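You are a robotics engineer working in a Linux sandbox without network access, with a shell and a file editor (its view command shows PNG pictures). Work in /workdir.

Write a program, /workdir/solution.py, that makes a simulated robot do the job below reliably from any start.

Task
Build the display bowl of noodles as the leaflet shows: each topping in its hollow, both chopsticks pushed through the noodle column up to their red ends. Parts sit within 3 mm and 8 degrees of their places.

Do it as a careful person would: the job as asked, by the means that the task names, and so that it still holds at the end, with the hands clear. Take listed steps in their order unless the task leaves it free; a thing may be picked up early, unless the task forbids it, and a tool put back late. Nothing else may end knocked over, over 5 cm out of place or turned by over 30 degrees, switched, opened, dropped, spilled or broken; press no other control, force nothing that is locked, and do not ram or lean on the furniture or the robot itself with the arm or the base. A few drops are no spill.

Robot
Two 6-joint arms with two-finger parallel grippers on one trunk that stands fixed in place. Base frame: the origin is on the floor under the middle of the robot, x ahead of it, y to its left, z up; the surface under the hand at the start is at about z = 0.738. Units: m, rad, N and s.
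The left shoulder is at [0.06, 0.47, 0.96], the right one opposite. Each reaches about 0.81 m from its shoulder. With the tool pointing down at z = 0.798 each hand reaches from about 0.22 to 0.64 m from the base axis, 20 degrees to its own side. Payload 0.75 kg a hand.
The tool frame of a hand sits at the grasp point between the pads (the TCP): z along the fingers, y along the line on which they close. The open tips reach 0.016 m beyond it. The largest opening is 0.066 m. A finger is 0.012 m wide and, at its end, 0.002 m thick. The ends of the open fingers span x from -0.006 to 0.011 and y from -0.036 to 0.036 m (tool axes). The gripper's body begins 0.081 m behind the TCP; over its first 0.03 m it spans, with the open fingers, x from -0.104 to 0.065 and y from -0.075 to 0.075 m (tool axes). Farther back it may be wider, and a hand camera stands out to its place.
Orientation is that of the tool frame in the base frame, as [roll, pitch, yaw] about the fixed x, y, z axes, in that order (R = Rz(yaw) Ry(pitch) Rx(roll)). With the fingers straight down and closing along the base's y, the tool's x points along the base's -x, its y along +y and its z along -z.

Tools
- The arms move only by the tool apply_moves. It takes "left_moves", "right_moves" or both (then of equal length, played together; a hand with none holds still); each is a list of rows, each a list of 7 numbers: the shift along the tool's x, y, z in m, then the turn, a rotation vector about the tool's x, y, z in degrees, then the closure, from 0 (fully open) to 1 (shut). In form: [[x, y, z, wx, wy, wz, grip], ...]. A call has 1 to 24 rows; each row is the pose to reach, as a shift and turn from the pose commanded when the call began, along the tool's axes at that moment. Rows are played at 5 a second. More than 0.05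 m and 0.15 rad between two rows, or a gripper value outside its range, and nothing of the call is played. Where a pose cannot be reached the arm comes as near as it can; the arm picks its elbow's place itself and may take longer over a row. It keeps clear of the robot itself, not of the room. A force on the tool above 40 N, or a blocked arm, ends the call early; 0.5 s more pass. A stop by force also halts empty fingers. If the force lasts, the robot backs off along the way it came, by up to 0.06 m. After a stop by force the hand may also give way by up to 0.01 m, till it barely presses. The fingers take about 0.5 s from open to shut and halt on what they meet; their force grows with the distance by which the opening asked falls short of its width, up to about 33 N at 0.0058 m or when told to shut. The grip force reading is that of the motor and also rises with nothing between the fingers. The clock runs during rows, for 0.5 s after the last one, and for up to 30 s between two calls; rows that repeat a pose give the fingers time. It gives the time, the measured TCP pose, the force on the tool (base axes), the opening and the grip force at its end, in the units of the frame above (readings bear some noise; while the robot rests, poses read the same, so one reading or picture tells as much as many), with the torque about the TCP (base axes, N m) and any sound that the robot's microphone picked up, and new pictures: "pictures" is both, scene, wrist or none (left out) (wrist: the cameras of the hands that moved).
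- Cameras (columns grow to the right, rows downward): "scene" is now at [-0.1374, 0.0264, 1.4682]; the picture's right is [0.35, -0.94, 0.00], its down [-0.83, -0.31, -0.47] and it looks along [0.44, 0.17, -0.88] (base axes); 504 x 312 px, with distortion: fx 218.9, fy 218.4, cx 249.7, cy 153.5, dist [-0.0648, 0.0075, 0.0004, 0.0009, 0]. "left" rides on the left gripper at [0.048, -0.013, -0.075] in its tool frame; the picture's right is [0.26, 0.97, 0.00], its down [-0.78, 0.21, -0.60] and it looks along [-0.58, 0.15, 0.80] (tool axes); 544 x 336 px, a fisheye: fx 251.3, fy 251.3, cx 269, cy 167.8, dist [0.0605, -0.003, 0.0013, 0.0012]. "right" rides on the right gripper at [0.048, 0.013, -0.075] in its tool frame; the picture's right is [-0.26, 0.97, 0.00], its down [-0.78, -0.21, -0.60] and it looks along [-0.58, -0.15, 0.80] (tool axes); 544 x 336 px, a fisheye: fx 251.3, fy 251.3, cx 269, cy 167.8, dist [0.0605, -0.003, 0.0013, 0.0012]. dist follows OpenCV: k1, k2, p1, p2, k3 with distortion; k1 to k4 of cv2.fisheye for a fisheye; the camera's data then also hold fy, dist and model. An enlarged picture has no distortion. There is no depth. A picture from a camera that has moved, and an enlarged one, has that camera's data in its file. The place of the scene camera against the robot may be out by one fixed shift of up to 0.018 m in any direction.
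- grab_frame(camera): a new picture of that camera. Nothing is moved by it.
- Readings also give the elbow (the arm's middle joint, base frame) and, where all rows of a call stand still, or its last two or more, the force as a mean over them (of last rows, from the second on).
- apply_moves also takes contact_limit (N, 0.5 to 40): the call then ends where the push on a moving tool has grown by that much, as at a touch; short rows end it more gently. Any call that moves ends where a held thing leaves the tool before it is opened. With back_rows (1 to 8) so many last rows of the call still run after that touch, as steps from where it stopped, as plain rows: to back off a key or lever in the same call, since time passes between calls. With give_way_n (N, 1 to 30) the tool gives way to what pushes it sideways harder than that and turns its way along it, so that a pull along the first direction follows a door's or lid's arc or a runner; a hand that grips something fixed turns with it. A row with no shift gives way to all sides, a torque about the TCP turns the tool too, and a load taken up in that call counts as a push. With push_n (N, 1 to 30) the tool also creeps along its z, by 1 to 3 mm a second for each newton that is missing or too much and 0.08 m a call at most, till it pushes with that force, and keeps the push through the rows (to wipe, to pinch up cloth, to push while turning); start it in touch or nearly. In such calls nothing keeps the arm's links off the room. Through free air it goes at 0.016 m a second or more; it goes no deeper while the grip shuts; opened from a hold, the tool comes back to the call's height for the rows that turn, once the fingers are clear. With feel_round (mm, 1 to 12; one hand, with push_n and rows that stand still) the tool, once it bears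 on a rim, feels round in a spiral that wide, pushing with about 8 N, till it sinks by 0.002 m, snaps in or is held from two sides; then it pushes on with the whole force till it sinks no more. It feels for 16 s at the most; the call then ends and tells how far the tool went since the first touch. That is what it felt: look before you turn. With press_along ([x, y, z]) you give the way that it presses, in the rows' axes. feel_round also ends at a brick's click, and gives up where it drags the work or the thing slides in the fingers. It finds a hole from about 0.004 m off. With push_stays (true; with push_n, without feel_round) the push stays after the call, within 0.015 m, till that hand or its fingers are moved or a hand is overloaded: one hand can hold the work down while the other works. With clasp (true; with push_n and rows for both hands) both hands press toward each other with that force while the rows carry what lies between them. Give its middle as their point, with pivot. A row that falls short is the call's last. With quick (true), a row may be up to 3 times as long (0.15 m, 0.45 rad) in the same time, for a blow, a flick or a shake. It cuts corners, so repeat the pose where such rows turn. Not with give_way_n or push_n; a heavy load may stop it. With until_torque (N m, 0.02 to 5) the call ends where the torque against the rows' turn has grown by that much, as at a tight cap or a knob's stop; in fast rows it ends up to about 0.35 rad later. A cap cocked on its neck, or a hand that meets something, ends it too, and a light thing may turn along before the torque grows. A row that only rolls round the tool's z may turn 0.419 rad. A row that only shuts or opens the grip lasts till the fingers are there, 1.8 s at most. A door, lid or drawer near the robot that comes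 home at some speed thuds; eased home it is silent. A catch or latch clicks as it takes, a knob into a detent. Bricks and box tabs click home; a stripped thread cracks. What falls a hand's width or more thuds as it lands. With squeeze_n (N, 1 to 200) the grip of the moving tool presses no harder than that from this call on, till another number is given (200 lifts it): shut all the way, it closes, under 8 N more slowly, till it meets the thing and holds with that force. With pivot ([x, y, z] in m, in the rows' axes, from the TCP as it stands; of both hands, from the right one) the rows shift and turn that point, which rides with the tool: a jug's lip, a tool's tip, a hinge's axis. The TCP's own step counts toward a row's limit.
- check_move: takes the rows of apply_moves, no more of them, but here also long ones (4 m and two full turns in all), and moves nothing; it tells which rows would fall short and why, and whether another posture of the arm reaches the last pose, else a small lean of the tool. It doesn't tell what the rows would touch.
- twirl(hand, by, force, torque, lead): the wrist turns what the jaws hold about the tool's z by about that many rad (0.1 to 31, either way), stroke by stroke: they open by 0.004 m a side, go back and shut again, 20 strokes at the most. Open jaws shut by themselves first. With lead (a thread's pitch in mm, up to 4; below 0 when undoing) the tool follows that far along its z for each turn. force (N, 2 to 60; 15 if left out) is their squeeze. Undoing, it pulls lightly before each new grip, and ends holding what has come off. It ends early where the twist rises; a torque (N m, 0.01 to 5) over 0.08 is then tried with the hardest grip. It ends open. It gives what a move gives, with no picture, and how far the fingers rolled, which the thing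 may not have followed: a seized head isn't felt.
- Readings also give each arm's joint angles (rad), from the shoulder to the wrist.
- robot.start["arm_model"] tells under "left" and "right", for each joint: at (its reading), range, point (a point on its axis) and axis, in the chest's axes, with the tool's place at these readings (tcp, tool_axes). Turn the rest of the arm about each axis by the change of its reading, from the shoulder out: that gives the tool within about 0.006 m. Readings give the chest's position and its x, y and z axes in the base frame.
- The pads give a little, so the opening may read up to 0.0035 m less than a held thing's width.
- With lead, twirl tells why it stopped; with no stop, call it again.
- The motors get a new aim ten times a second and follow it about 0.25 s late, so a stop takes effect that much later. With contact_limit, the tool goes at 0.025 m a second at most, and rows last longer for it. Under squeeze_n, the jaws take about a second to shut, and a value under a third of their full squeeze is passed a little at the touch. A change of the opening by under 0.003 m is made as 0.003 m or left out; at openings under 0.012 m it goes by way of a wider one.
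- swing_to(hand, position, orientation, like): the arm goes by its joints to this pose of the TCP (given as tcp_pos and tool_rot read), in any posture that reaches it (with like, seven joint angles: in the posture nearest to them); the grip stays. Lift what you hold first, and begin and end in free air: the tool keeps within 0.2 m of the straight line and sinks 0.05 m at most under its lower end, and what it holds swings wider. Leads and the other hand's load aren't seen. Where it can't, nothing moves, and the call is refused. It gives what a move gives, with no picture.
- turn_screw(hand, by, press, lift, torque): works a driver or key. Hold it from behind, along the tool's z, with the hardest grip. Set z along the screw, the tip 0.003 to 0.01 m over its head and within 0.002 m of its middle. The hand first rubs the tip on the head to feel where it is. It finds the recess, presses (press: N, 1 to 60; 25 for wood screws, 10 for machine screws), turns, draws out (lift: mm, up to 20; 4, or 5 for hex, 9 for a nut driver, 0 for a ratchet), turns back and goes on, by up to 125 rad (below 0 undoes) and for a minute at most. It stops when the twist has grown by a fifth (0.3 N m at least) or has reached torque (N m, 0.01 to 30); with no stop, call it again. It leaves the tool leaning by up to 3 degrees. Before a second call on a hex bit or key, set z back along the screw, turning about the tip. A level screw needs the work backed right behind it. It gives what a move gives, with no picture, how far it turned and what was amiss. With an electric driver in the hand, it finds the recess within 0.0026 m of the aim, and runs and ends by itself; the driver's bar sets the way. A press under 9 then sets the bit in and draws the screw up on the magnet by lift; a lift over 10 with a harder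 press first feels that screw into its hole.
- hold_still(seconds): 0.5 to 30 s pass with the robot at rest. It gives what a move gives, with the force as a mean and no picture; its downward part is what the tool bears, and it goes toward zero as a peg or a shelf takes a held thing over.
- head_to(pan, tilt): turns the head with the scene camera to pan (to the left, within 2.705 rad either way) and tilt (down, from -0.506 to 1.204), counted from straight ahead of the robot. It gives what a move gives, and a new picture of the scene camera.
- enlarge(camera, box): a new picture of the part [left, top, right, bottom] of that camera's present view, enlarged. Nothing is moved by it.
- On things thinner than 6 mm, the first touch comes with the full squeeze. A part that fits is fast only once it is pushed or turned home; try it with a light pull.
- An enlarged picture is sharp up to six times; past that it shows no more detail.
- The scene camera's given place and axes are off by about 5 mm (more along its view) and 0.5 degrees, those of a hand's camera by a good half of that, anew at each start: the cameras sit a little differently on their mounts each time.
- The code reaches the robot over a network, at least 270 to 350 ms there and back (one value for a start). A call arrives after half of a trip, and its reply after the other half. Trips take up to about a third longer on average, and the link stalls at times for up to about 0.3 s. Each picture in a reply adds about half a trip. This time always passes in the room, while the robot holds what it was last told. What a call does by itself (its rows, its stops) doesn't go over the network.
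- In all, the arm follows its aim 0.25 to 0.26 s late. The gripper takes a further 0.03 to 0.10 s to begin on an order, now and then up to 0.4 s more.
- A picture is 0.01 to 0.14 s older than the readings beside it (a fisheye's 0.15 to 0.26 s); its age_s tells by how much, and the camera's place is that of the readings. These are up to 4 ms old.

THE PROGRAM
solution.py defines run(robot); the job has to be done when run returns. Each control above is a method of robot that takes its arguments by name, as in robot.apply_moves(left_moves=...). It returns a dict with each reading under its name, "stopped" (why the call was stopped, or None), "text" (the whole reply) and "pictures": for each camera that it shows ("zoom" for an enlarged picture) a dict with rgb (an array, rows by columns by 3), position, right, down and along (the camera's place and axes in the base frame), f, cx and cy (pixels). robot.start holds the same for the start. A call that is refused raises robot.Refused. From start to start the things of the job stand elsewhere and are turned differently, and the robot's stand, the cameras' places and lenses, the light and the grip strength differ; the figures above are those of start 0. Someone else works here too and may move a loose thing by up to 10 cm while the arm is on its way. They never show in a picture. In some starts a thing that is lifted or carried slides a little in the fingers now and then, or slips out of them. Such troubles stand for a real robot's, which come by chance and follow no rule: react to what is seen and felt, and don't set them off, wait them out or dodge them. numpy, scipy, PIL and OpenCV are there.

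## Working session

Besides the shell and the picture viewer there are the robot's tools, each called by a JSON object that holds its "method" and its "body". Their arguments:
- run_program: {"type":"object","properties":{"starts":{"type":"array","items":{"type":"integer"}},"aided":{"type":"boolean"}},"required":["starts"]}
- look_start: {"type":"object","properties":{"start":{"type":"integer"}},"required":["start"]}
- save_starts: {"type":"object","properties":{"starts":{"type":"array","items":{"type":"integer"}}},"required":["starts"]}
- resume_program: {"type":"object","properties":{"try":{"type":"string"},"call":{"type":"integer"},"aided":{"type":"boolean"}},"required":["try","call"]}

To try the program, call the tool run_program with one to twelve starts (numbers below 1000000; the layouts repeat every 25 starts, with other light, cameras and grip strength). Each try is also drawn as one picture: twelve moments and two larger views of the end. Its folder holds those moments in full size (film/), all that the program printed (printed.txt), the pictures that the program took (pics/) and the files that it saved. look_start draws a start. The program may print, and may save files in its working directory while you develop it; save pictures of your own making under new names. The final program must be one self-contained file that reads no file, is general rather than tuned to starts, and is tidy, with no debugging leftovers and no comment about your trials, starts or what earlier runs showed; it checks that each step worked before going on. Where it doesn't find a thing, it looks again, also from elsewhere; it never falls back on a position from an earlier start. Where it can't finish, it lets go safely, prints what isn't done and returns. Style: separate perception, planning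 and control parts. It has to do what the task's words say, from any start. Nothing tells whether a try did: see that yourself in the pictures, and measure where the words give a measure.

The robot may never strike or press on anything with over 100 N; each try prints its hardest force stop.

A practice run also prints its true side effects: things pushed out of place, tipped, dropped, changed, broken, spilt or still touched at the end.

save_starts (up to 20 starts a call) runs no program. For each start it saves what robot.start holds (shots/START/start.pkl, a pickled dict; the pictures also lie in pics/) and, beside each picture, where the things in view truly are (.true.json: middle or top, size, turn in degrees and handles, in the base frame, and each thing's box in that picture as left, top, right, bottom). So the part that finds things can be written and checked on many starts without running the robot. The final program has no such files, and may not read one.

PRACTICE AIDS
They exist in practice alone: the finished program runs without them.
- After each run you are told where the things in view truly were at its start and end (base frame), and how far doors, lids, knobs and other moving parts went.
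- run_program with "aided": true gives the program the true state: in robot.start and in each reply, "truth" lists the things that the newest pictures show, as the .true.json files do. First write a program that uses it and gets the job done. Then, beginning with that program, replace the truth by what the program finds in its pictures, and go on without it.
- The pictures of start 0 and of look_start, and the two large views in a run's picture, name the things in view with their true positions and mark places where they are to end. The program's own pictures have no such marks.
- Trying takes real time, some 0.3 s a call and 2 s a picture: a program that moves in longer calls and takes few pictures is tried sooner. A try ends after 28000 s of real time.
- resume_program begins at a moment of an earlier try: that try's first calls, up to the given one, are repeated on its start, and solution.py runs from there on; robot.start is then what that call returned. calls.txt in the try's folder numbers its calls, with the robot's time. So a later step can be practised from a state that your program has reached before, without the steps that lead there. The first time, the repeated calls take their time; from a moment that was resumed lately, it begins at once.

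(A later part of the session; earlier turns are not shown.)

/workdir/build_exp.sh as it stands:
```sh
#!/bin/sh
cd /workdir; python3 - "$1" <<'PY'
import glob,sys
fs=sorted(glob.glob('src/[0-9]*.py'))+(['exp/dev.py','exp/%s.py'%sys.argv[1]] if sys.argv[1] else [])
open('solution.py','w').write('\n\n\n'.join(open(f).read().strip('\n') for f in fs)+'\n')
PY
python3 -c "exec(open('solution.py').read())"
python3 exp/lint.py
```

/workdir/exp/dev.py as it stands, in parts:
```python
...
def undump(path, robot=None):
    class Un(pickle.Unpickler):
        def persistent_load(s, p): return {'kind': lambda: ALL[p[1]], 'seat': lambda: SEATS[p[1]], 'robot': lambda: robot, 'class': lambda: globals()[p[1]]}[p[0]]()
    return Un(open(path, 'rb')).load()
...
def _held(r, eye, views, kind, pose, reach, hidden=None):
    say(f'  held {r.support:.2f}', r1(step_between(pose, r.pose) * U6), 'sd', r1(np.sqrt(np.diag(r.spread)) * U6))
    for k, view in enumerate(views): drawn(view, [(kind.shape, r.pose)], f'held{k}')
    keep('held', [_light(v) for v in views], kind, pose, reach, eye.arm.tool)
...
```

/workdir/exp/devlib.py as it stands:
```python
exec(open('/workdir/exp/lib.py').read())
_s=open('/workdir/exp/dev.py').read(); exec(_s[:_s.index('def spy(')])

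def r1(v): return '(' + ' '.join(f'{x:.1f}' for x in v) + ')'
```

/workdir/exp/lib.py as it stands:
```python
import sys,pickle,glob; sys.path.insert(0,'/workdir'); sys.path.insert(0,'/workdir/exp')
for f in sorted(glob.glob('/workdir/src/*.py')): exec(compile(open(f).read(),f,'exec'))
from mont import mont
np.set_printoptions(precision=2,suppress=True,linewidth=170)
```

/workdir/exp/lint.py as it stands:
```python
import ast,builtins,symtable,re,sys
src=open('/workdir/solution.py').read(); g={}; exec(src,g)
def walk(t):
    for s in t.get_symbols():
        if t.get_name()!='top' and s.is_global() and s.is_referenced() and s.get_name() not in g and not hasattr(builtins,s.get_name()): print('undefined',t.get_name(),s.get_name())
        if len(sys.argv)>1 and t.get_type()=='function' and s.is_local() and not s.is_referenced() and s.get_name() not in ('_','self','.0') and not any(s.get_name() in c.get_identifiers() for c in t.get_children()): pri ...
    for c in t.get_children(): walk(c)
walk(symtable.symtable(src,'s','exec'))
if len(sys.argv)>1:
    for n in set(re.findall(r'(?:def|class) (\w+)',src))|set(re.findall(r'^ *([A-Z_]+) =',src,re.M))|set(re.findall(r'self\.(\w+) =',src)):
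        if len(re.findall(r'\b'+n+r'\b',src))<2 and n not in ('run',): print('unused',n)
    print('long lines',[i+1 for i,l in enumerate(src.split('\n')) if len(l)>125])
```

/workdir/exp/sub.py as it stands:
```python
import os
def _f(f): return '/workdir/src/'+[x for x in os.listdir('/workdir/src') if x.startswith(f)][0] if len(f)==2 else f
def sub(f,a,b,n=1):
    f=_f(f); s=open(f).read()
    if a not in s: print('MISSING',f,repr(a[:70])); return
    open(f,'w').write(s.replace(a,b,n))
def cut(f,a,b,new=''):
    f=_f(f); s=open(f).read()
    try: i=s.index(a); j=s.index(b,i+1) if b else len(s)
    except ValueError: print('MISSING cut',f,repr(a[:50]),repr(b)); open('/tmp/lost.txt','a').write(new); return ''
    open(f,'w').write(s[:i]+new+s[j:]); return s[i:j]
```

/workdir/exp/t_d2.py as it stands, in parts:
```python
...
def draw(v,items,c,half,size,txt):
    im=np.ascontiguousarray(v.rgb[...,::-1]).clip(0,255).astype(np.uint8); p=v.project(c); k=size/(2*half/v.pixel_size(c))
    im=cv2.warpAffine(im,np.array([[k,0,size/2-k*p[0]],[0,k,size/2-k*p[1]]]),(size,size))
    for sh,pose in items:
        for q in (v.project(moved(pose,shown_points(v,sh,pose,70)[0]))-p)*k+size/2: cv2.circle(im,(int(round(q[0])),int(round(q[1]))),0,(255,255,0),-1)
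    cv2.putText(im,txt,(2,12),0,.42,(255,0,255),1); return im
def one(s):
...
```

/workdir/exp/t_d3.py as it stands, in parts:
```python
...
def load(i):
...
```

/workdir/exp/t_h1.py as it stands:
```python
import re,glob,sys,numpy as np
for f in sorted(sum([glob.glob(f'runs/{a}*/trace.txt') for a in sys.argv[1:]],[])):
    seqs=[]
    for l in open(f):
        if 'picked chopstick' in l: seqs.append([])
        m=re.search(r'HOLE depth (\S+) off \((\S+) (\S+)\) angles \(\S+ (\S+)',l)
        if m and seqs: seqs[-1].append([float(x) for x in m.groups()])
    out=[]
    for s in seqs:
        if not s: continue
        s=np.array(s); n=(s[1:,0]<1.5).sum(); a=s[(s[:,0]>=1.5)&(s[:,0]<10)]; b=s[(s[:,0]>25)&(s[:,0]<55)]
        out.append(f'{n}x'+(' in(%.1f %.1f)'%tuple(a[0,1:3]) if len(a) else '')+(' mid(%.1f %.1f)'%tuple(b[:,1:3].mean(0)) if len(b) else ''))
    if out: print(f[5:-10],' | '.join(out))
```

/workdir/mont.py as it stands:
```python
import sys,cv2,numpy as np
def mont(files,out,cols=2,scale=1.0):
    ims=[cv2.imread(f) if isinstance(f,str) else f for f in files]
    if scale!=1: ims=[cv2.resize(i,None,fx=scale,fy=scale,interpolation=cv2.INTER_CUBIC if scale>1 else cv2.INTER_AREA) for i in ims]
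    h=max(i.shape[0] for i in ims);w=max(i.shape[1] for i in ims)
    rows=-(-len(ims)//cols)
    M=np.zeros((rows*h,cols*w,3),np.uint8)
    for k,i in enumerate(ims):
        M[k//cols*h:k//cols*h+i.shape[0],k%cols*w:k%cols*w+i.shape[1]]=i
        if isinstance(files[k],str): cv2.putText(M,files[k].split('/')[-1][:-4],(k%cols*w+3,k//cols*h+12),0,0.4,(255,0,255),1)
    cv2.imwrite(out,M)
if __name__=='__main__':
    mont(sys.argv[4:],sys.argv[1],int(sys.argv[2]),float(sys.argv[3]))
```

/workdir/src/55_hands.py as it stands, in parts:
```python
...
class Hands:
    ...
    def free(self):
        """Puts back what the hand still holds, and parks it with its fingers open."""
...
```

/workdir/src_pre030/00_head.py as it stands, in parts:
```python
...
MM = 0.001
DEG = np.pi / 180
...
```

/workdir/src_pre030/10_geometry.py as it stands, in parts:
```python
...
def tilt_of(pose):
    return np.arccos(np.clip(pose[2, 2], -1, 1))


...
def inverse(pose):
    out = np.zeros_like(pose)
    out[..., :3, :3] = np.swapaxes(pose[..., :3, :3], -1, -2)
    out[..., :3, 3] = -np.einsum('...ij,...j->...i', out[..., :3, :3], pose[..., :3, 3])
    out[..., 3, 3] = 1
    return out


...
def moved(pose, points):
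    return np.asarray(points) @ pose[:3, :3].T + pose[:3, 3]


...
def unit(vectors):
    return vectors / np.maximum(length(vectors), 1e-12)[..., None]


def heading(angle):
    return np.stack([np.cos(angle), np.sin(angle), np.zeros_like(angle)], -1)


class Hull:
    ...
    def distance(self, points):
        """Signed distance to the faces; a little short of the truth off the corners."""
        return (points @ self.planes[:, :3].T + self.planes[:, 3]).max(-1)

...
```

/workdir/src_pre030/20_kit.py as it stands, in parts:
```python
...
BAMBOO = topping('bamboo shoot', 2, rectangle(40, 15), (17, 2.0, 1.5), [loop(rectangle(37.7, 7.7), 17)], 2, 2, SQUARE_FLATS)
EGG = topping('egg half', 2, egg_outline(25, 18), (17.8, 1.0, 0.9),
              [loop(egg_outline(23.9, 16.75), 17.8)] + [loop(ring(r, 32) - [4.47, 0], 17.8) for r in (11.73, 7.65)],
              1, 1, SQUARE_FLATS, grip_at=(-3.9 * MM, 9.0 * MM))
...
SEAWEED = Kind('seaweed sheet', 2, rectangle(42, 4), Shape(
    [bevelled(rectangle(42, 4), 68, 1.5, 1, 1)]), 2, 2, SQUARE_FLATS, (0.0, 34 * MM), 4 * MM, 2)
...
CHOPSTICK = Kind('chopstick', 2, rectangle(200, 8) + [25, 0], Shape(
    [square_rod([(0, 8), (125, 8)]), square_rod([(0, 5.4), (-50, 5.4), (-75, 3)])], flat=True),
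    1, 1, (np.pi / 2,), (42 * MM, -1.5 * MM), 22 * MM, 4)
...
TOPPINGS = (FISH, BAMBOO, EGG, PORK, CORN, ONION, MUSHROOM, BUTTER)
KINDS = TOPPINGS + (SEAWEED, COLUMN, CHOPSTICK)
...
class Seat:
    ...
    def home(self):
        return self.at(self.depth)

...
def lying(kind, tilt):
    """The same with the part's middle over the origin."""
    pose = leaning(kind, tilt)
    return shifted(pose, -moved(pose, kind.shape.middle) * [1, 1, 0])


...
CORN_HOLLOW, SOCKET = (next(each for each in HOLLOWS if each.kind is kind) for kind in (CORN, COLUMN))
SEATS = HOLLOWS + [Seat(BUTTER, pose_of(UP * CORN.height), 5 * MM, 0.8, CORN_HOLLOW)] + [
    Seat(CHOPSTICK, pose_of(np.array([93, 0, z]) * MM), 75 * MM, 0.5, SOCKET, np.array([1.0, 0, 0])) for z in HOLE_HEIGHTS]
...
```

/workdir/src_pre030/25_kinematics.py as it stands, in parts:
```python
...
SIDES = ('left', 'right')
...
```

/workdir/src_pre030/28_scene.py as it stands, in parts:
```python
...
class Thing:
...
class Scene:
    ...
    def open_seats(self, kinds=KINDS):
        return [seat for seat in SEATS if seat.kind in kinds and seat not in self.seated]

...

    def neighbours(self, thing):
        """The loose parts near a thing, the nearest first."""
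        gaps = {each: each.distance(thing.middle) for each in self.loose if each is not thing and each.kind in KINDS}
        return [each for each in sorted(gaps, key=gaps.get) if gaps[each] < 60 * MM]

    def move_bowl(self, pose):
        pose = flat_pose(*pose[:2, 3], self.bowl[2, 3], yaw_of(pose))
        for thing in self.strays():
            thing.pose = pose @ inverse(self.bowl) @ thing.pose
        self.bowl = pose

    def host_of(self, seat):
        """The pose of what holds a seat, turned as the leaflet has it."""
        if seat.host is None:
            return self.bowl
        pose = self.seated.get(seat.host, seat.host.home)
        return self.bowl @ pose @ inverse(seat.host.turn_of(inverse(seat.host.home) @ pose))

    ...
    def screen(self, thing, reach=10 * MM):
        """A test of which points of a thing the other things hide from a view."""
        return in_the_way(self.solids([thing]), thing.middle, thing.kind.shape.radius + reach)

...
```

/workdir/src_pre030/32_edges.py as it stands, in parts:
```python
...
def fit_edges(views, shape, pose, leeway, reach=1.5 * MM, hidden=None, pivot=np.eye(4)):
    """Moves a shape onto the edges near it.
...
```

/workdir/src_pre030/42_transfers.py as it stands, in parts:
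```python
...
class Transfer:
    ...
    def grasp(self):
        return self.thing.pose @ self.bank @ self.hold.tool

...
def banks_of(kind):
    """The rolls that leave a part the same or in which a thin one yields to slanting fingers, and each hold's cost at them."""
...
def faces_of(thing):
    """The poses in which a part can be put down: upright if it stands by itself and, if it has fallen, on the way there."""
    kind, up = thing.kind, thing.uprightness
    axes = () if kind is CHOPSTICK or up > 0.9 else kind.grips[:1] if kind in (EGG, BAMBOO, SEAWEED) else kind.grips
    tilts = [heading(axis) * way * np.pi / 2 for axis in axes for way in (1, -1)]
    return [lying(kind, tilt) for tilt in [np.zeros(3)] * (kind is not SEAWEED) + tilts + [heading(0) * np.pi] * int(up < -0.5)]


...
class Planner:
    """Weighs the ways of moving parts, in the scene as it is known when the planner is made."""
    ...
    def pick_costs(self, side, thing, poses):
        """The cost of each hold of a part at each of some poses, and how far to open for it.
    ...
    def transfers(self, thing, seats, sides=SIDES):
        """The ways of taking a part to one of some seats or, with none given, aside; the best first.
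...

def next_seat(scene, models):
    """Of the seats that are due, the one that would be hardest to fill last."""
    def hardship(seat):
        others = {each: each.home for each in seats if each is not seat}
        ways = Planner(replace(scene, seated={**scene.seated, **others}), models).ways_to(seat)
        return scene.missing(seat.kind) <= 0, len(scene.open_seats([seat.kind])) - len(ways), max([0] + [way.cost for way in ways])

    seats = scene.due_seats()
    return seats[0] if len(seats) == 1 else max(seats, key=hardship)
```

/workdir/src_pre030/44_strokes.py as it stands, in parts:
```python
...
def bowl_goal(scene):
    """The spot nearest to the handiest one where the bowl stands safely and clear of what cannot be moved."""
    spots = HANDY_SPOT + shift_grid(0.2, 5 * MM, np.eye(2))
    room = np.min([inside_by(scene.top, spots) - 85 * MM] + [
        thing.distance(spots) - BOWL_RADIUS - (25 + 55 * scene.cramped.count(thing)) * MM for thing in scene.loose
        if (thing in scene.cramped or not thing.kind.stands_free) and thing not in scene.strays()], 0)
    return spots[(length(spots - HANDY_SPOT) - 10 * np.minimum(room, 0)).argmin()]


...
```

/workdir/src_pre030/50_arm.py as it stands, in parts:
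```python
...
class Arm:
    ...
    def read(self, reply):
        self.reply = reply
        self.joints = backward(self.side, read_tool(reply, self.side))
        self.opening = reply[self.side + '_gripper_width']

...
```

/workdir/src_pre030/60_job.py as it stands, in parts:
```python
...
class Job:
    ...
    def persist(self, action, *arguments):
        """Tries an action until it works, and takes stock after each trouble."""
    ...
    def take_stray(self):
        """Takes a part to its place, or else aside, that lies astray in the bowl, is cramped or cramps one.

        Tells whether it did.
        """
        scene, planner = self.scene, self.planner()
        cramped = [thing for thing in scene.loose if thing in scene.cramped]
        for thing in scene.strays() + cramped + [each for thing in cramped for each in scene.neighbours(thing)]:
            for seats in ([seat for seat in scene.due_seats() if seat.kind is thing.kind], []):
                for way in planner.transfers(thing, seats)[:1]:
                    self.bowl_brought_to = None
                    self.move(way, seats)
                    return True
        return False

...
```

```bash
cd /workdir && python3 - <<'E'
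exec(open('exp/sub.py').read())
cut('28','    def neighbours(self, thing):','    def move_bowl(')
sub('42','''    axes = () if kind is CHOPSTICK or up > 0.9 else kind.grips[:1] if kind in (EGG, BAMBOO, SEAWEED) else kind.grips
    tilts = [heading(axis) * way * np.pi / 2 for axis in axes for way in (1, -1)]
''','''    axes = kind.grips[:1] if kind in (EGG, BAMBOO, SEAWEED) else kind.grips
    on_its_side = kind is SEAWEED or kind is not CHOPSTICK and up < 0.9
    tilts = [heading(axis) * way * np.pi / 2 for axis in axes for way in (1, -1) if on_its_side]
''')
sub('42','''    """The poses in which a part can be put down: upright if it stands by itself and, if it has fallen, on the way there."""''',
'''    """The poses in which a part can be put down: upright if it stands by itself, and else or if it has fallen, lying."""''')
sub('42','''def next_seat(''','''def blockers(scene, models, thing):
    """The parts that have to go before a hand can take a part: as few as can be, and rather the handy ones."""
    def is_free(gone):
        planner = Planner(replace(scene, loose=[each for each in scene.loose if each not in gone]), models)
        return any(np.isfinite(planner.pick_costs(side, thing, thing.pose @ banks)[0] + bank_costs).any() for side in SIDES)

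    banks, bank_costs = banks_of(thing.kind)
    parts = [each for each in scene.loose if each is not thing and each.kind in KINDS and each.distance(thing.middle) < 0.25]
    if not is_free(parts):
        return []
    for part in sorted(parts, key=lambda each: each.kind in TOPPINGS):
        if is_free([each for each in parts if each is not part]):
            parts.remove(part)
    return parts


def next_seat(''')
sub('60',"[each for thing in cramped for each in scene.neighbours(thing)]","[each for part in cramped for each in blockers(scene, planner.models, part)]")
sub('44',"(25 + 55 * scene.cramped.count(thing)) * MM","(25 + 55 * min(scene.cramped.count(thing), 3)) * MM")
E
cat > /tmp/e.py <<'E'
exec(open('/workdir/exp/devlib.py').read()); import time
n,job,more=undump('runs/030_start39/snap198.pkl'); sc=job.scene; M=job.hands.models
def go(t,seats):
    w=Planner(sc,M).transfers(t,seats)
    if not w: print('  no way',t.kind.name); return
    w=w[0]; print('  move',t.kind.name,w.side,f'w{w.hold.width*1e3:.0f} cost {w.cost:.1f} lean {np.arccos(-w.grasp[2,2])/DEG:.0f}',r1(w.goal[:3,3]*1e3),f'tilt {tilt_of(w.goal)/DEG:.0f}',w.seat is not None)
    t.pose=w.goal
    if w.seat: sc.loose.remove(t); sc.seated[w.seat]=inverse(sc.bowl)@w.goal
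for t in [t for t in sc.loose if t.kind is EGG]:
    t0=time.time(); B=blockers(sc,M,t); print(r1(t.middle*1e3),[(b.kind.name,r1(b.middle*1e3)) for b in B],time.time()-t0)
    for b in B: go(b,[])
    go(t,sc.open_seats([EGG]))
for s in SEATS:
    if s.kind in TOPPINGS and s not in sc.seated: sc.seated[s]=s.home if s.host is None else s.host.home@s.home
sc.loose=[t for t in sc.loose if t.kind not in TOPPINGS]
for k in range(4):
    for t in [t for t in sc.loose if t.kind is SEAWEED][:1]: go(t,sc.open_seats([SEAWEED]))
E
python3 /tmp/e.py
```

```text
(693.4 197.0 761.2) [('seaweed sheet', '(610.9 229.1 790.2)')] 0.07326388359069824
  move seaweed sheet left w42 cost 34.1 lean 50 (403.6 538.0 754.3) tilt 90 False
  move egg half left w36 cost 5.0 lean 30 (302.9 -22.3 818.6) tilt 0 True
(729.6 332.0 761.5) [('seaweed sheet', '(615.3 309.2 790.2)')] 0.03332042694091797
  move seaweed sheet left w42 cost 35.4 lean 50 (351.0 426.0 754.3) tilt 90 False
  move egg half left w36 cost 7.8 lean 30 (343.7 -52.2 818.6) tilt 0 True
  move seaweed sheet left w42 cost 13.3 lean 50 (469.7 4.8 804.3) tilt 0 True
  move seaweed sheet left w42 cost 14.4 lean 50 (468.0 60.0 804.3) tilt 0 True
```

```bash
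cd /workdir && cat > exp/x10.py <<'E'
# resume a whole job from a snap listed in exp/resume.txt (run n [stop after so many seated])
def experiment(robot):
    def gap(c):
        log = pickle.load(open(f'/workdir/runs/{c[0]}/log.pkl', 'rb'))
        return abs([e[3]['time'] for e in log if e[0] <= int(c[1]) and 'time' in e[3]][-1] - robot.start.get('time', robot.hold_still(seconds=0.5)['time']))
    c = min([l.split() for l in open('/workdir/exp/resume.txt')], key=gap)
    n, job, more = undump(f'/workdir/runs/{c[0]}/snap{c[1]}.pkl', robot); robot.n += n; print('resumed', c)
    try:
        for _ in range(60):
            if job.persist(job.advance) or len(job.scene.seated) >= int((c + [99])[2]): break
        print('Done')
    except Trouble as t: print('Stopped', t)
    job.hands.free()
E
printf "030_start39 185\n030_start41 559 18\n" > exp/resume.txt; ./build_exp.sh x10; sed -n '183,187p;557,561p' runs/030_start39/calls.txt | cut -c1-80 | head -5
```

```text
183 384.2 s enlarge
184 387.2 s apply_moves
185 387.5 s enlarge
186 418.7 s apply_moves
187 422.1 s apply_moves
```

{"method": "resume_program", "body": {"try": "030_start41", "call": 559}}

```text
start 41: the program ran to its end; ended at 1602 s after 176 calls; force stops 0; side effects: none; picture: runs/031_start41/film.png
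truly, at the start (base frame, m): red display bowl middle [0.496, -0.043, 0.787], turned -93.0 degrees; plastic pork slice middle [0.502, 0.392, 0.753], turned 31.0 degrees; plastic pork slice middle [0.27, 0.231, 0.753], turned 169.0 degrees; plastic pork slice middle [0.368, 0.258, 0.753], turned -4.0 degrees; plastic egg half middle [0.291, 0.075, 0.754], turned -142.0 degrees; plastic egg half middle [0.363, 0.163, 0.754], turned -142.0 degrees; plastic fish cake middle [0.613, 0.201, 0.753], turned -60.0 degrees; plastic fish cake middle [0.445, 0.227, 0.753], turned 114.0 degrees; plastic mushroom middle [0.265, 0.33, 0.755], turned 169.0 degrees; plastic sweetcorn heap middle [0.358, -0.46, 0.753], turned 168.0 degrees; plastic butter cube middle [0.314, -0.39, 0.753], turned -101.0 degrees; plastic spring onion heap middle [0.297, -0.317, 0.753], turned -36.0 degrees; plastic bamboo shoot middle [0.382, -0.279, 0.753], turned 107.0 degrees; plastic bamboo shoot middle [0.604, -0.304, 0.753], turned -65.0 degrees; plastic seaweed sheet middle [0.531, 0.212, 0.783], turned -83.0 degrees; plastic seaweed sheet middle [0.521, 0.291, 0.783], turned -83.0 degrees
truly, at the end (base frame, m): red display bowl middle [0.342, 0.033, 0.787], turned -82.0 degrees; plastic pork slice middle [0.278, 0.091, 0.819], turned -24.0 degrees; plastic pork slice middle [0.336, 0.119, 0.819], turned -157.0 degrees; plastic pork slice middle [0.255, 0.029, 0.819], turned -48.0 degrees; plastic egg half middle [0.324, -0.051, 0.82], turned 77.0 degrees; plastic egg half middle [0.28, -0.026, 0.82], turned 43.0 degrees; plastic fish cake middle [0.311, 0.054, 0.819], turned 127.0 degrees; plastic fish cake middle [0.316, 0.008, 0.819], turned 82.0 degrees; plastic mushroom middle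 [0.394, 0.105, 0.821], turned 126.0 degrees; plastic sweetcorn heap middle [0.381, -0.047, 0.819], turned -156.0 degrees; plastic butter cube middle [0.381, -0.047, 0.83], turned 114.0 degrees; plastic spring onion heap middle [0.411, -0.01, 0.819], turned 58.0 degrees; plastic bamboo shoot middle [0.401, 0.034, 0.819], turned -172.0 degrees; plastic bamboo shoot middle [0.397, 0.063, 0.819], turned 9.0 degrees; plastic seaweed sheet middle [0.443, 0.019, 0.831], turned 82.0 degrees; plastic seaweed sheet middle [0.432, 0.073, 0.831], turned -66.0 degrees
Looking again: the chopstick does not go in.; Done;  calls 735 t 1601.6 real 1328
```

{"method": "resume_program", "body": {"try": "030_start39", "call": 185}}

```text
start 39: the program ran to its end; ended at 1266 s after 437 calls; force stops 0; side effects: none; picture: runs/032_start39/film.png
truly, at the start (base frame, m): red display bowl middle [0.423, 0.007, 0.786], turned -87.0 degrees; plastic pork slice middle [0.423, 0.257, 0.752], turned 147.0 degrees; plastic pork slice middle [0.528, 0.497, 0.752], turned 24.0 degrees; plastic pork slice middle [0.437, 0.391, 0.752], turned -11.0 degrees; plastic egg half middle [0.687, 0.212, 0.753], turned -13.0 degrees; plastic egg half middle [0.675, 0.422, 0.753], turned -155.0 degrees; plastic fish cake middle [0.449, 0.483, 0.752], turned 152.0 degrees; plastic fish cake middle [0.614, 0.122, 0.752], turned 19.0 degrees; plastic mushroom middle [0.501, 0.342, 0.754], turned -33.0 degrees; plastic sweetcorn heap middle [0.372, -0.271, 0.752], turned 23.0 degrees; plastic butter cube middle [0.405, -0.417, 0.752], turned 164.0 degrees; plastic spring onion heap middle [0.614, -0.255, 0.752], turned -51.0 degrees; plastic bamboo shoot middle [0.274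, -0.37, 0.752], turned 114.0 degrees; plastic bamboo shoot middle [0.498, -0.476, 0.752], turned -37.0 degrees; plastic seaweed sheet middle [0.604, 0.244, 0.782], turned -93.0 degrees; plastic seaweed sheet middle [0.608, 0.324, 0.782], turned -93.0 degrees
truly, at the end (base frame, m): red display bowl middle [0.366, 0.042, 0.786], turned -87.0 degrees; plastic pork slice middle [0.307, 0.105, 0.818], turned 128.0 degrees; plastic pork slice middle [0.367, 0.129, 0.818], turned -70.0 degrees; plastic pork slice middle [0.279, 0.046, 0.818], turned -54.0 degrees; plastic egg half middle [0.299, -0.012, 0.819], turned 38.0 degrees; plastic egg half middle [0.34, -0.04, 0.819], turned 72.0 degrees; plastic fish cake middle [0.338, 0.02, 0.818], turned 77.0 degrees; plastic fish cake middle [0.337, 0.066, 0.818], turned 167.0 degrees; plastic mushroom middle [0.423, 0.11, 0.82], turned -59.0 degrees; plastic sweetcorn heap middle [0.398, -0.041, 0.818], turned 111.0 degrees; plastic butter cube middle [0.398, -0.04, 0.829], turned -159.0 degrees; plastic spring onion heap middle [0.431, -0.006, 0.818], turned -36.0 degrees; plastic bamboo shoot middle [0.425, 0.038, 0.818], turned 4.0 degrees; plastic bamboo shoot middle [0.423, 0.067, 0.818], turned -177.0 degrees; plastic seaweed sheet middle [0.46, 0.075, 0.83], turned -71.0 degrees; plastic seaweed sheet middle [0.462, 0.02, 0.83], turned -103.0 degrees
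Done;  calls 622 t 1265.7 real 1351
```

```bash
cd /workdir; grep -E "MOVE (egg|sea)|Looking|picked (egg|sea)|fallen" runs/032_start39/trace.txt | cut -c1-80; grep -E "HOLE|column \(|held 0|Looking" runs/031_start41/trace.txt | sed 's/sd (.*//; s/\[[-0-9., ]*\]$//; s/column ([0-9. ]*)/col/; s/   */ /g; s/^\[[0-9]*\] \(held\|HOLE\)/ \1/; s/angles.*lag/lag/' | awk '/col/{c=$0} /held/{h=$0} /HOLE/{print c,h,$0} /Looking/' | head -20 | cut -c1-175
```

```text
[200] MOVE seaweed sheet left (611.0 229.1) [] t=398.2 [254, 137]
[208]   picked seaweed sheet w 40.9 cost 33.9 pitch 50 bank 0 None
[217] MOVE egg half left (693.4 197.0) [4, 5] t=443.5 [254, 123]
[227]   picked egg half w 35.0 cost 4.9 pitch -30 bank 0 4
[240] MOVE egg half left (729.6 332.1) [5] t=482.6 [254, 123]
[247]   picked egg half w 35.0 cost 8.7 pitch -30 bank 0 5
[431] MOVE seaweed sheet left (615.4 309.2) [12] t=828.3 [254, 143]
[440]   picked seaweed sheet w 3.0 cost 0.7 pitch 20 bank 0 12
[451] MOVE seaweed sheet left (403.0 539.0) [13] t=870.0 [254, 143]
[458]   picked seaweed sheet w 40.9 cost 18.0 pitch 50 bank 0 13
[576] col (0.1 0.4 0.1 0.9 -0.2 0.5)   held 0.79 (0.3 0.4 -0.9 -0.6 -1.0 -0.3)   HOLE depth -9.1 off (2.1 -1.6) lag (0.4 1.1 0.4 0.1 -0.1 0.0)
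[584] col (0.1 -0.6 0.6 0.4 -2.0 0.2)   held 0.76 (0.0 0.2 -0.1 -0.3 -0.1 -0.2)   HOLE depth -0.1 off (2.6 -1.6) lag (0.4 0.1 -0.4 -0.2 -0.1 -0.2)
[587] col (0.3 0.4 0.5 1.1 -1.0 -0.1)   held 0.77 (-0.0 0.0 -0.0 -0.1 -0.0 -0.0)   HOLE depth 0.4 off (0.8 -2.2) lag (2.3 -0.8 -1.1 -0.3 -0.2 0.1)
[592] col (0.7 -0.1 0.7 0.7 -2.1 0.3)   held 0.77 (-0.0 0.0 -0.2 -0.0 -0.2 -0.0)   HOLE depth 0.5 off (1.7 -2.0) lag (0.9 -0.1 0.2 0.5 0.0 0.3)
[595] col (0.4 0.4 0.8 1.6 -1.8 0.1)   held 0.77 (-0.0 -0.0 -0.2 -0.0 -0.2 0.0)   HOLE depth 0.5 off (1.6 -3.0) lag (0.7 -0.3 -1.2 -0.0 -0.1 0.2)
[600] col (0.8 -0.2 1.0 1.4 -2.5 -0.0)   held 0.79 (0.0 0.0 -0.2 0.0 -0.2 -0.0)   HOLE depth 0.6 off (1.8 -3.3) lag (-0.2 0.5 -0.5 0.1 -0.1 -0.3)
[603] col (-0.2 0.0 0.5 0.8 -1.8 0.1)   held 0.78 (-0.0 -0.0 -0.1 -0.1 -0.1 -0.0)   HOLE depth 0.6 off (-0.0 -0.8) lag (0.3 -1.2 0.3 -0.1 -0.0 0.4)
[609] col (0.4 0.4 0.7 1.2 -1.6 0.1)   held 0.77 (0.1 -0.0 -0.3 -0.0 -0.4 0.0)   HOLE depth 0.5 off (0.3 -0.2) lag (1.1 -0.1 -0.7 0.1 -0.1 0.1)
[612] col (0.3 0.4 0.6 -0.2 -1.6 -0.0)   held 0.75 (-0.0 0.0 -0.2 0.0 -0.2 0.0)   HOLE depth 0.6 off (-0.3 -0.6) lag (1.0 0.5 1.3 0.0 -0.2 -0.0)
[616] col (0.7 -0.1 0.9 -1.1 -2.0 0.3)   held 0.75 (-0.3 -0.0 -0.1 0.1 -0.3 0.0)   HOLE depth 0.6 off (0.3 -0.0) lag (0.9 0.6 -0.1 0.3 -0.1 0.2)
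[619] col (0.7 -0.1 1.0 1.1 -2.7 0.1)   held 0.78 (0.2 -0.0 -0.2 -0.1 -0.3 -0.0)   HOLE depth 0.7 off (1.9 -3.6) lag (-1.1 -0.2 -0.9 -0.1 -0.2 -0.1)
Looking again: the chopstick does not go in.
[670] col (0.4 -0.1 0.1 0.4 -0.4 0.3)   held 0.74 (1.1 0.5 -1.2 -0.9 -1.2 -0.5)   HOLE depth -10.4 off (0.8 -2.5) lag (0.6 -0.9 0.3 0.0 -0.1 0.3)
[675] col (0.7 -0.1 0.9 0.8 -2.6 -0.1)   held 0.75 (0.1 0.1 -0.2 -0.4 -0.0 -0.2)   HOLE depth 0.4 off (1.6 -1.9) lag (-0.2 0.7 -0.0 0.1 -0.2 0.0)
[678] col (0.9 -0.1 1.1 -0.4 -3.0 0.1)   held 0.74 (0.0 0.0 0.1 -0.1 -0.0 -0.0)   HOLE depth 0.6 off (-1.3 0.8) lag (-1.2 -0.1 2.3 0.0 0.1 0.6)
[682] col (0.3 0.4 0.8 0.8 -2.5 0.0)   held 0.74 (-0.0 0.1 -0.3 -0.0 -0.3 -0.0)   HOLE depth 0.3 off (2.2 -2.4) lag (-0.3 0.7 0.7 0.1 -0.0 0.0)
[685] col (0.6 -0.1 0.8 1.4 -2.0 0.2)   held 0.75 (-0.0 0.0 0.1 0.0 0.1 -0.0)   HOLE depth 0.4 off (1.8 -3.5) lag (0.9 -1.0 -2.3 -0.3 -0.1 0.0)
[689] col (0.7 -0.1 0.8 0.3 -2.7 -0.0)   held 0.76 (0.1 0.0 0.1 0.1 0.0 -0.0)   HOLE depth -0.2 off (-1.2 -1.9) lag (-0.1 -0.4 0.4 0.1 -0.1 -0.2)
[692] col (0.8 -0.2 1.0 1.3 -2.7 0.1)   held 0.76 (-0.1 -0.0 -0.1 -0.0 -0.1 0.0)   HOLE depth 0.4 off (0.9 -3.2) lag (-0.3 -1.2 -1.2 -0.3 -0.3 0.4)
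[701] col (0.3 0.4 0.9 0.2 -2.8 0.1)   held 0.75 (-0.3 0.2 -0.9 -0.1 -0.6 -0.1)   HOLE depth 0.2 off (-0.3 -0.1) lag (-1.0 0.1 0.4 -0.2 0.2 -0.5)
```

```bash
cd /workdir; grep -E "HOLE|column \(|held 0|Looking|  bowl" runs/031_start41/trace.txt | sed 's/sd (.*//; s/\[[-0-9., ]*\]$//; s/column ([0-9. ]*)/col/; s/   */ /g; s/^\[[0-9]*\] \(held\|HOLE\|bowl\)/ \1/; s/angles.*//' | awk '/col/{c=$0} /bowl/{h=$0} /HOLE/{print c,h,$0} /Looking/' | tail -9 | cut -c1-175; python3 mont.py /tmp/m.png 2 0.9 runs/031_start41/v0670_held0.jpg runs/031_start41/v0670_held1.jpg
```

```text
[704] col (0.6 -0.1 0.3 -1.1 0.1 0.2)   bowl (179, '(-0.4 -0.3 -0.3 -0.0 -0.1 -0.3)')  HOLE depth 6.2 off (-3.0 2.1) 
[707] col (0.6 -0.3 1.8 -0.9 -4.7 0.2)   bowl (168, '(-0.2 -0.7 -0.4 0.0 -0.0 -0.1)')  HOLE depth 12.5 off (0.4 0.3) 
[710] col (0.6 -0.1 1.6 -0.7 -4.7 0.2)   bowl (168, '(0.1 -0.3 -0.6 -0.0 -0.1 -0.0)')  HOLE depth 19.3 off (1.4 -0.8) 
[713] col (0.2 -0.7 1.8 -0.9 -4.6 0.4)   bowl (162, '(-0.3 -0.4 -0.3 0.1 -0.0 -0.2)')  HOLE depth 26.6 off (1.0 -1.3) 
[716] col (0.6 -0.3 1.8 -1.0 -4.7 0.2)   bowl (162, '(-0.2 -0.6 -0.4 0.0 -0.1 -0.1)')  HOLE depth 36.1 off (1.2 -1.9) 
[719] col (0.7 -0.2 2.0 -1.4 -4.8 0.2)   bowl (160, '(0.2 -0.7 -0.5 -0.0 -0.1 -0.2)')  HOLE depth 46.3 off (1.0 -1.6) 
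[722] col (0.7 -0.2 1.8 -1.2 -4.6 0.2)   bowl (155, '(-0.3 -0.6 -0.6 0.0 -0.1 -0.0)')  HOLE depth 55.9 off (0.9 -1.4) 
[725] col (0.6 -0.3 1.8 -0.9 -4.5 0.2)   bowl (124, '(-0.2 -0.8 -0.2 -0.0 -0.0 -0.1)')  HOLE depth 65.7 off (0.8 -1.3) 
[728] col (0.7 -0.2 1.8 -1.1 -4.6 0.3)   bowl (87, '(-0.2 -0.8 -0.1 -0.0 -0.1 -0.1)')  HOLE depth 75.7 off (0.9 -1.0) 
```

View /tmp/m.png

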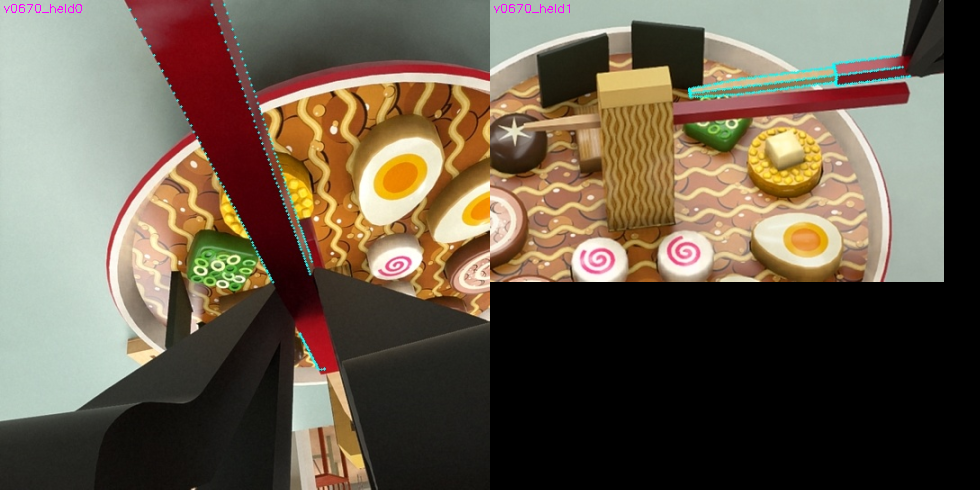

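```bash
cd /workdir && cat > /tmp/e.py <<'E'
exec(open('/workdir/exp/t_d2.py').read().split('def one(')[0]); import os
seat=SEATS[17]; ims=[]
for run,ns in (('031_start41',[670,675,678,685,701,704,707,716]),('030_start41',[951,959,962,968])):
  for n in ns:
    if not os.path.exists(f'runs/{run}/d{n:04d}_held.pkl'): print('no',n); continue
    views,kind,pose,reach,tool=undump(f'runs/{run}/d{n:04d}_held.pkl'); v,scene,part=undump(f'runs/{run}/d{n:04d}_column.pkl')
    ch=views[1].pose@inverse(v.pose); home=ch@scene.bowl@SOCKET.home; col=ch@scene.host_of(seat)
    hid=scene.screen(Thing(kind,pose)); lee=np.r_[4*MM,4*MM,4*MM,3*DEG,3*DEG,3*DEG]; out=[]
    for vs in (views,views[:1]):
        f=fit_edges(vs,kind.shape,pose,lee,1.5*MM,hid); f=fit_edges(vs,kind.shape,f.pose,lee,1*MM,hid)
        out.append(r1(moved(inverse(home)@f.pose,seat.lead)*1e3)+f' {f.support:.2f} tool'+r1(moved(inverse(tool)@f.pose,seat.lead)[1:]*1e3))
    print(n,*out,'hole',r1(moved(inverse(home)@col@seat.mouth,seat.lead)*1e3))
    ims.append(draw(v,[],moved(scene.bowl@SOCKET.home,[.018,0,.112]),.02,165,str(n)))
print('sight',unit(moved(inverse(home),views[1].eye)-[0,0,.116]))
cv2.imwrite('/tmp/m.png',np.vstack([np.hstack(ims[k:k+6]) for k in range(0,12,6)]))
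E
python3 /tmp/e.py; grep -n "COLUMN = \|CHOPSTICK = " -A7 src/20_kit.py | cut -c1-170 | head -24; grep -n "HOLES\|Seat(CHOP" src/20_kit.py
```

```text
670 (28.0 0.1 113.9) 0.74 tool(-1.2 75.1) (28.0 -0.6 116.4) 0.90 tool(-0.5 72.9) hole (17.6 -0.8 116.3)
675 (13.3 -0.1 115.7) 0.75 tool(-1.5 75.2) (13.2 -0.8 118.2) 0.90 tool(-0.9 73.0) hole (13.5 -1.8 117.6)
678 (12.3 -0.6 118.7) 0.74 tool(-1.6 75.1) (12.1 -1.2 121.0) 0.91 tool(-1.0 73.3) hole (12.8 0.8 118.0)
685 (14.4 -1.1 113.9) 0.75 tool(-1.7 75.5) (14.2 -1.8 116.5) 0.90 tool(-1.1 73.5) hole (14.6 -3.0 117.4)
701 (12.4 -0.2 117.6) 0.75 tool(-1.9 77.1) (12.5 -1.3 121.2) 0.89 tool(-0.9 74.0) hole (12.5 -0.0 117.8)
704 (12.7 -0.7 118.5) 0.75 tool(-1.6 76.9) (12.4 -1.5 121.4) 0.85 tool(-0.9 74.6) hole (18.9 2.2 116.3)
707 (-3.3 1.9 118.2) 0.76 tool(-1.2 77.1) (-3.1 1.3 120.6) 0.91 tool(-0.6 75.0) hole (9.1 1.6 118.9)
716 (-26.7 3.1 113.9) 0.80 tool(-1.5 80.7) (-26.5 1.9 118.0) 0.94 tool(-0.5 77.0) hole (9.0 1.9 119.0)
951 (12.9 -0.0 117.6) 0.75 tool(-1.6 76.8) (12.6 -0.8 120.3) 0.91 tool(-0.8 74.7) hole (13.8 -0.1 117.6)
959 (14.3 -1.4 113.9) 0.72 tool(-1.6 77.5) (13.9 -2.2 116.7) 0.84 tool(-0.8 75.3) hole (18.2 -2.0 116.4)
962 (2.7 0.8 115.5) 0.76 tool(-1.5 77.8) (2.2 0.0 118.4) 0.88 tool(-0.7 75.6) hole (10.4 -0.8 118.3)
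968 (-7.9 1.7 114.4) 0.77 tool(-1.6 78.8) (-8.3 0.8 117.5) 0.89 tool(-0.8 76.3) hole (10.3 -1.1 118.3)
sight [-0.06 -0.64  0.76]
105:COLUMN = Kind('noodle column', 1, rectangle(36, 24), column_shape(), 2, 2, SQUARE_FLATS, (0.0, 66 * MM))
106-COLUMN_CAP = np.array(list(itertools.product(range(-15, 16, 3), range(-8, 9, 2), [127]))) * MM
107:CHOPSTICK = Kind('chopstick', 2, rectangle(200, 8) + [25, 0], Shape(
108-    [square_rod([(0, 8), (125, 8)]), square_rod([(0, 5.4), (-50, 5.4), (-75, 3)])], flat=True),
109-    1, 1, (np.pi / 2,), (42 * MM, -1.5 * MM), 22 * MM, 4)
110-
111-
112-def leaflet_shape():
113-    """A board that leans back, with a bowl printed in each of its panels."""
114-    lean = about(1, 32 * DEG)
223:    Seat(CHOPSTICK, pose_of(np.array([93, 0, z]) * MM), 75 * MM, 0.5, SOCKET, np.array([1.0, 0, 0])) for z in HOLE_HEIGHTS]
```

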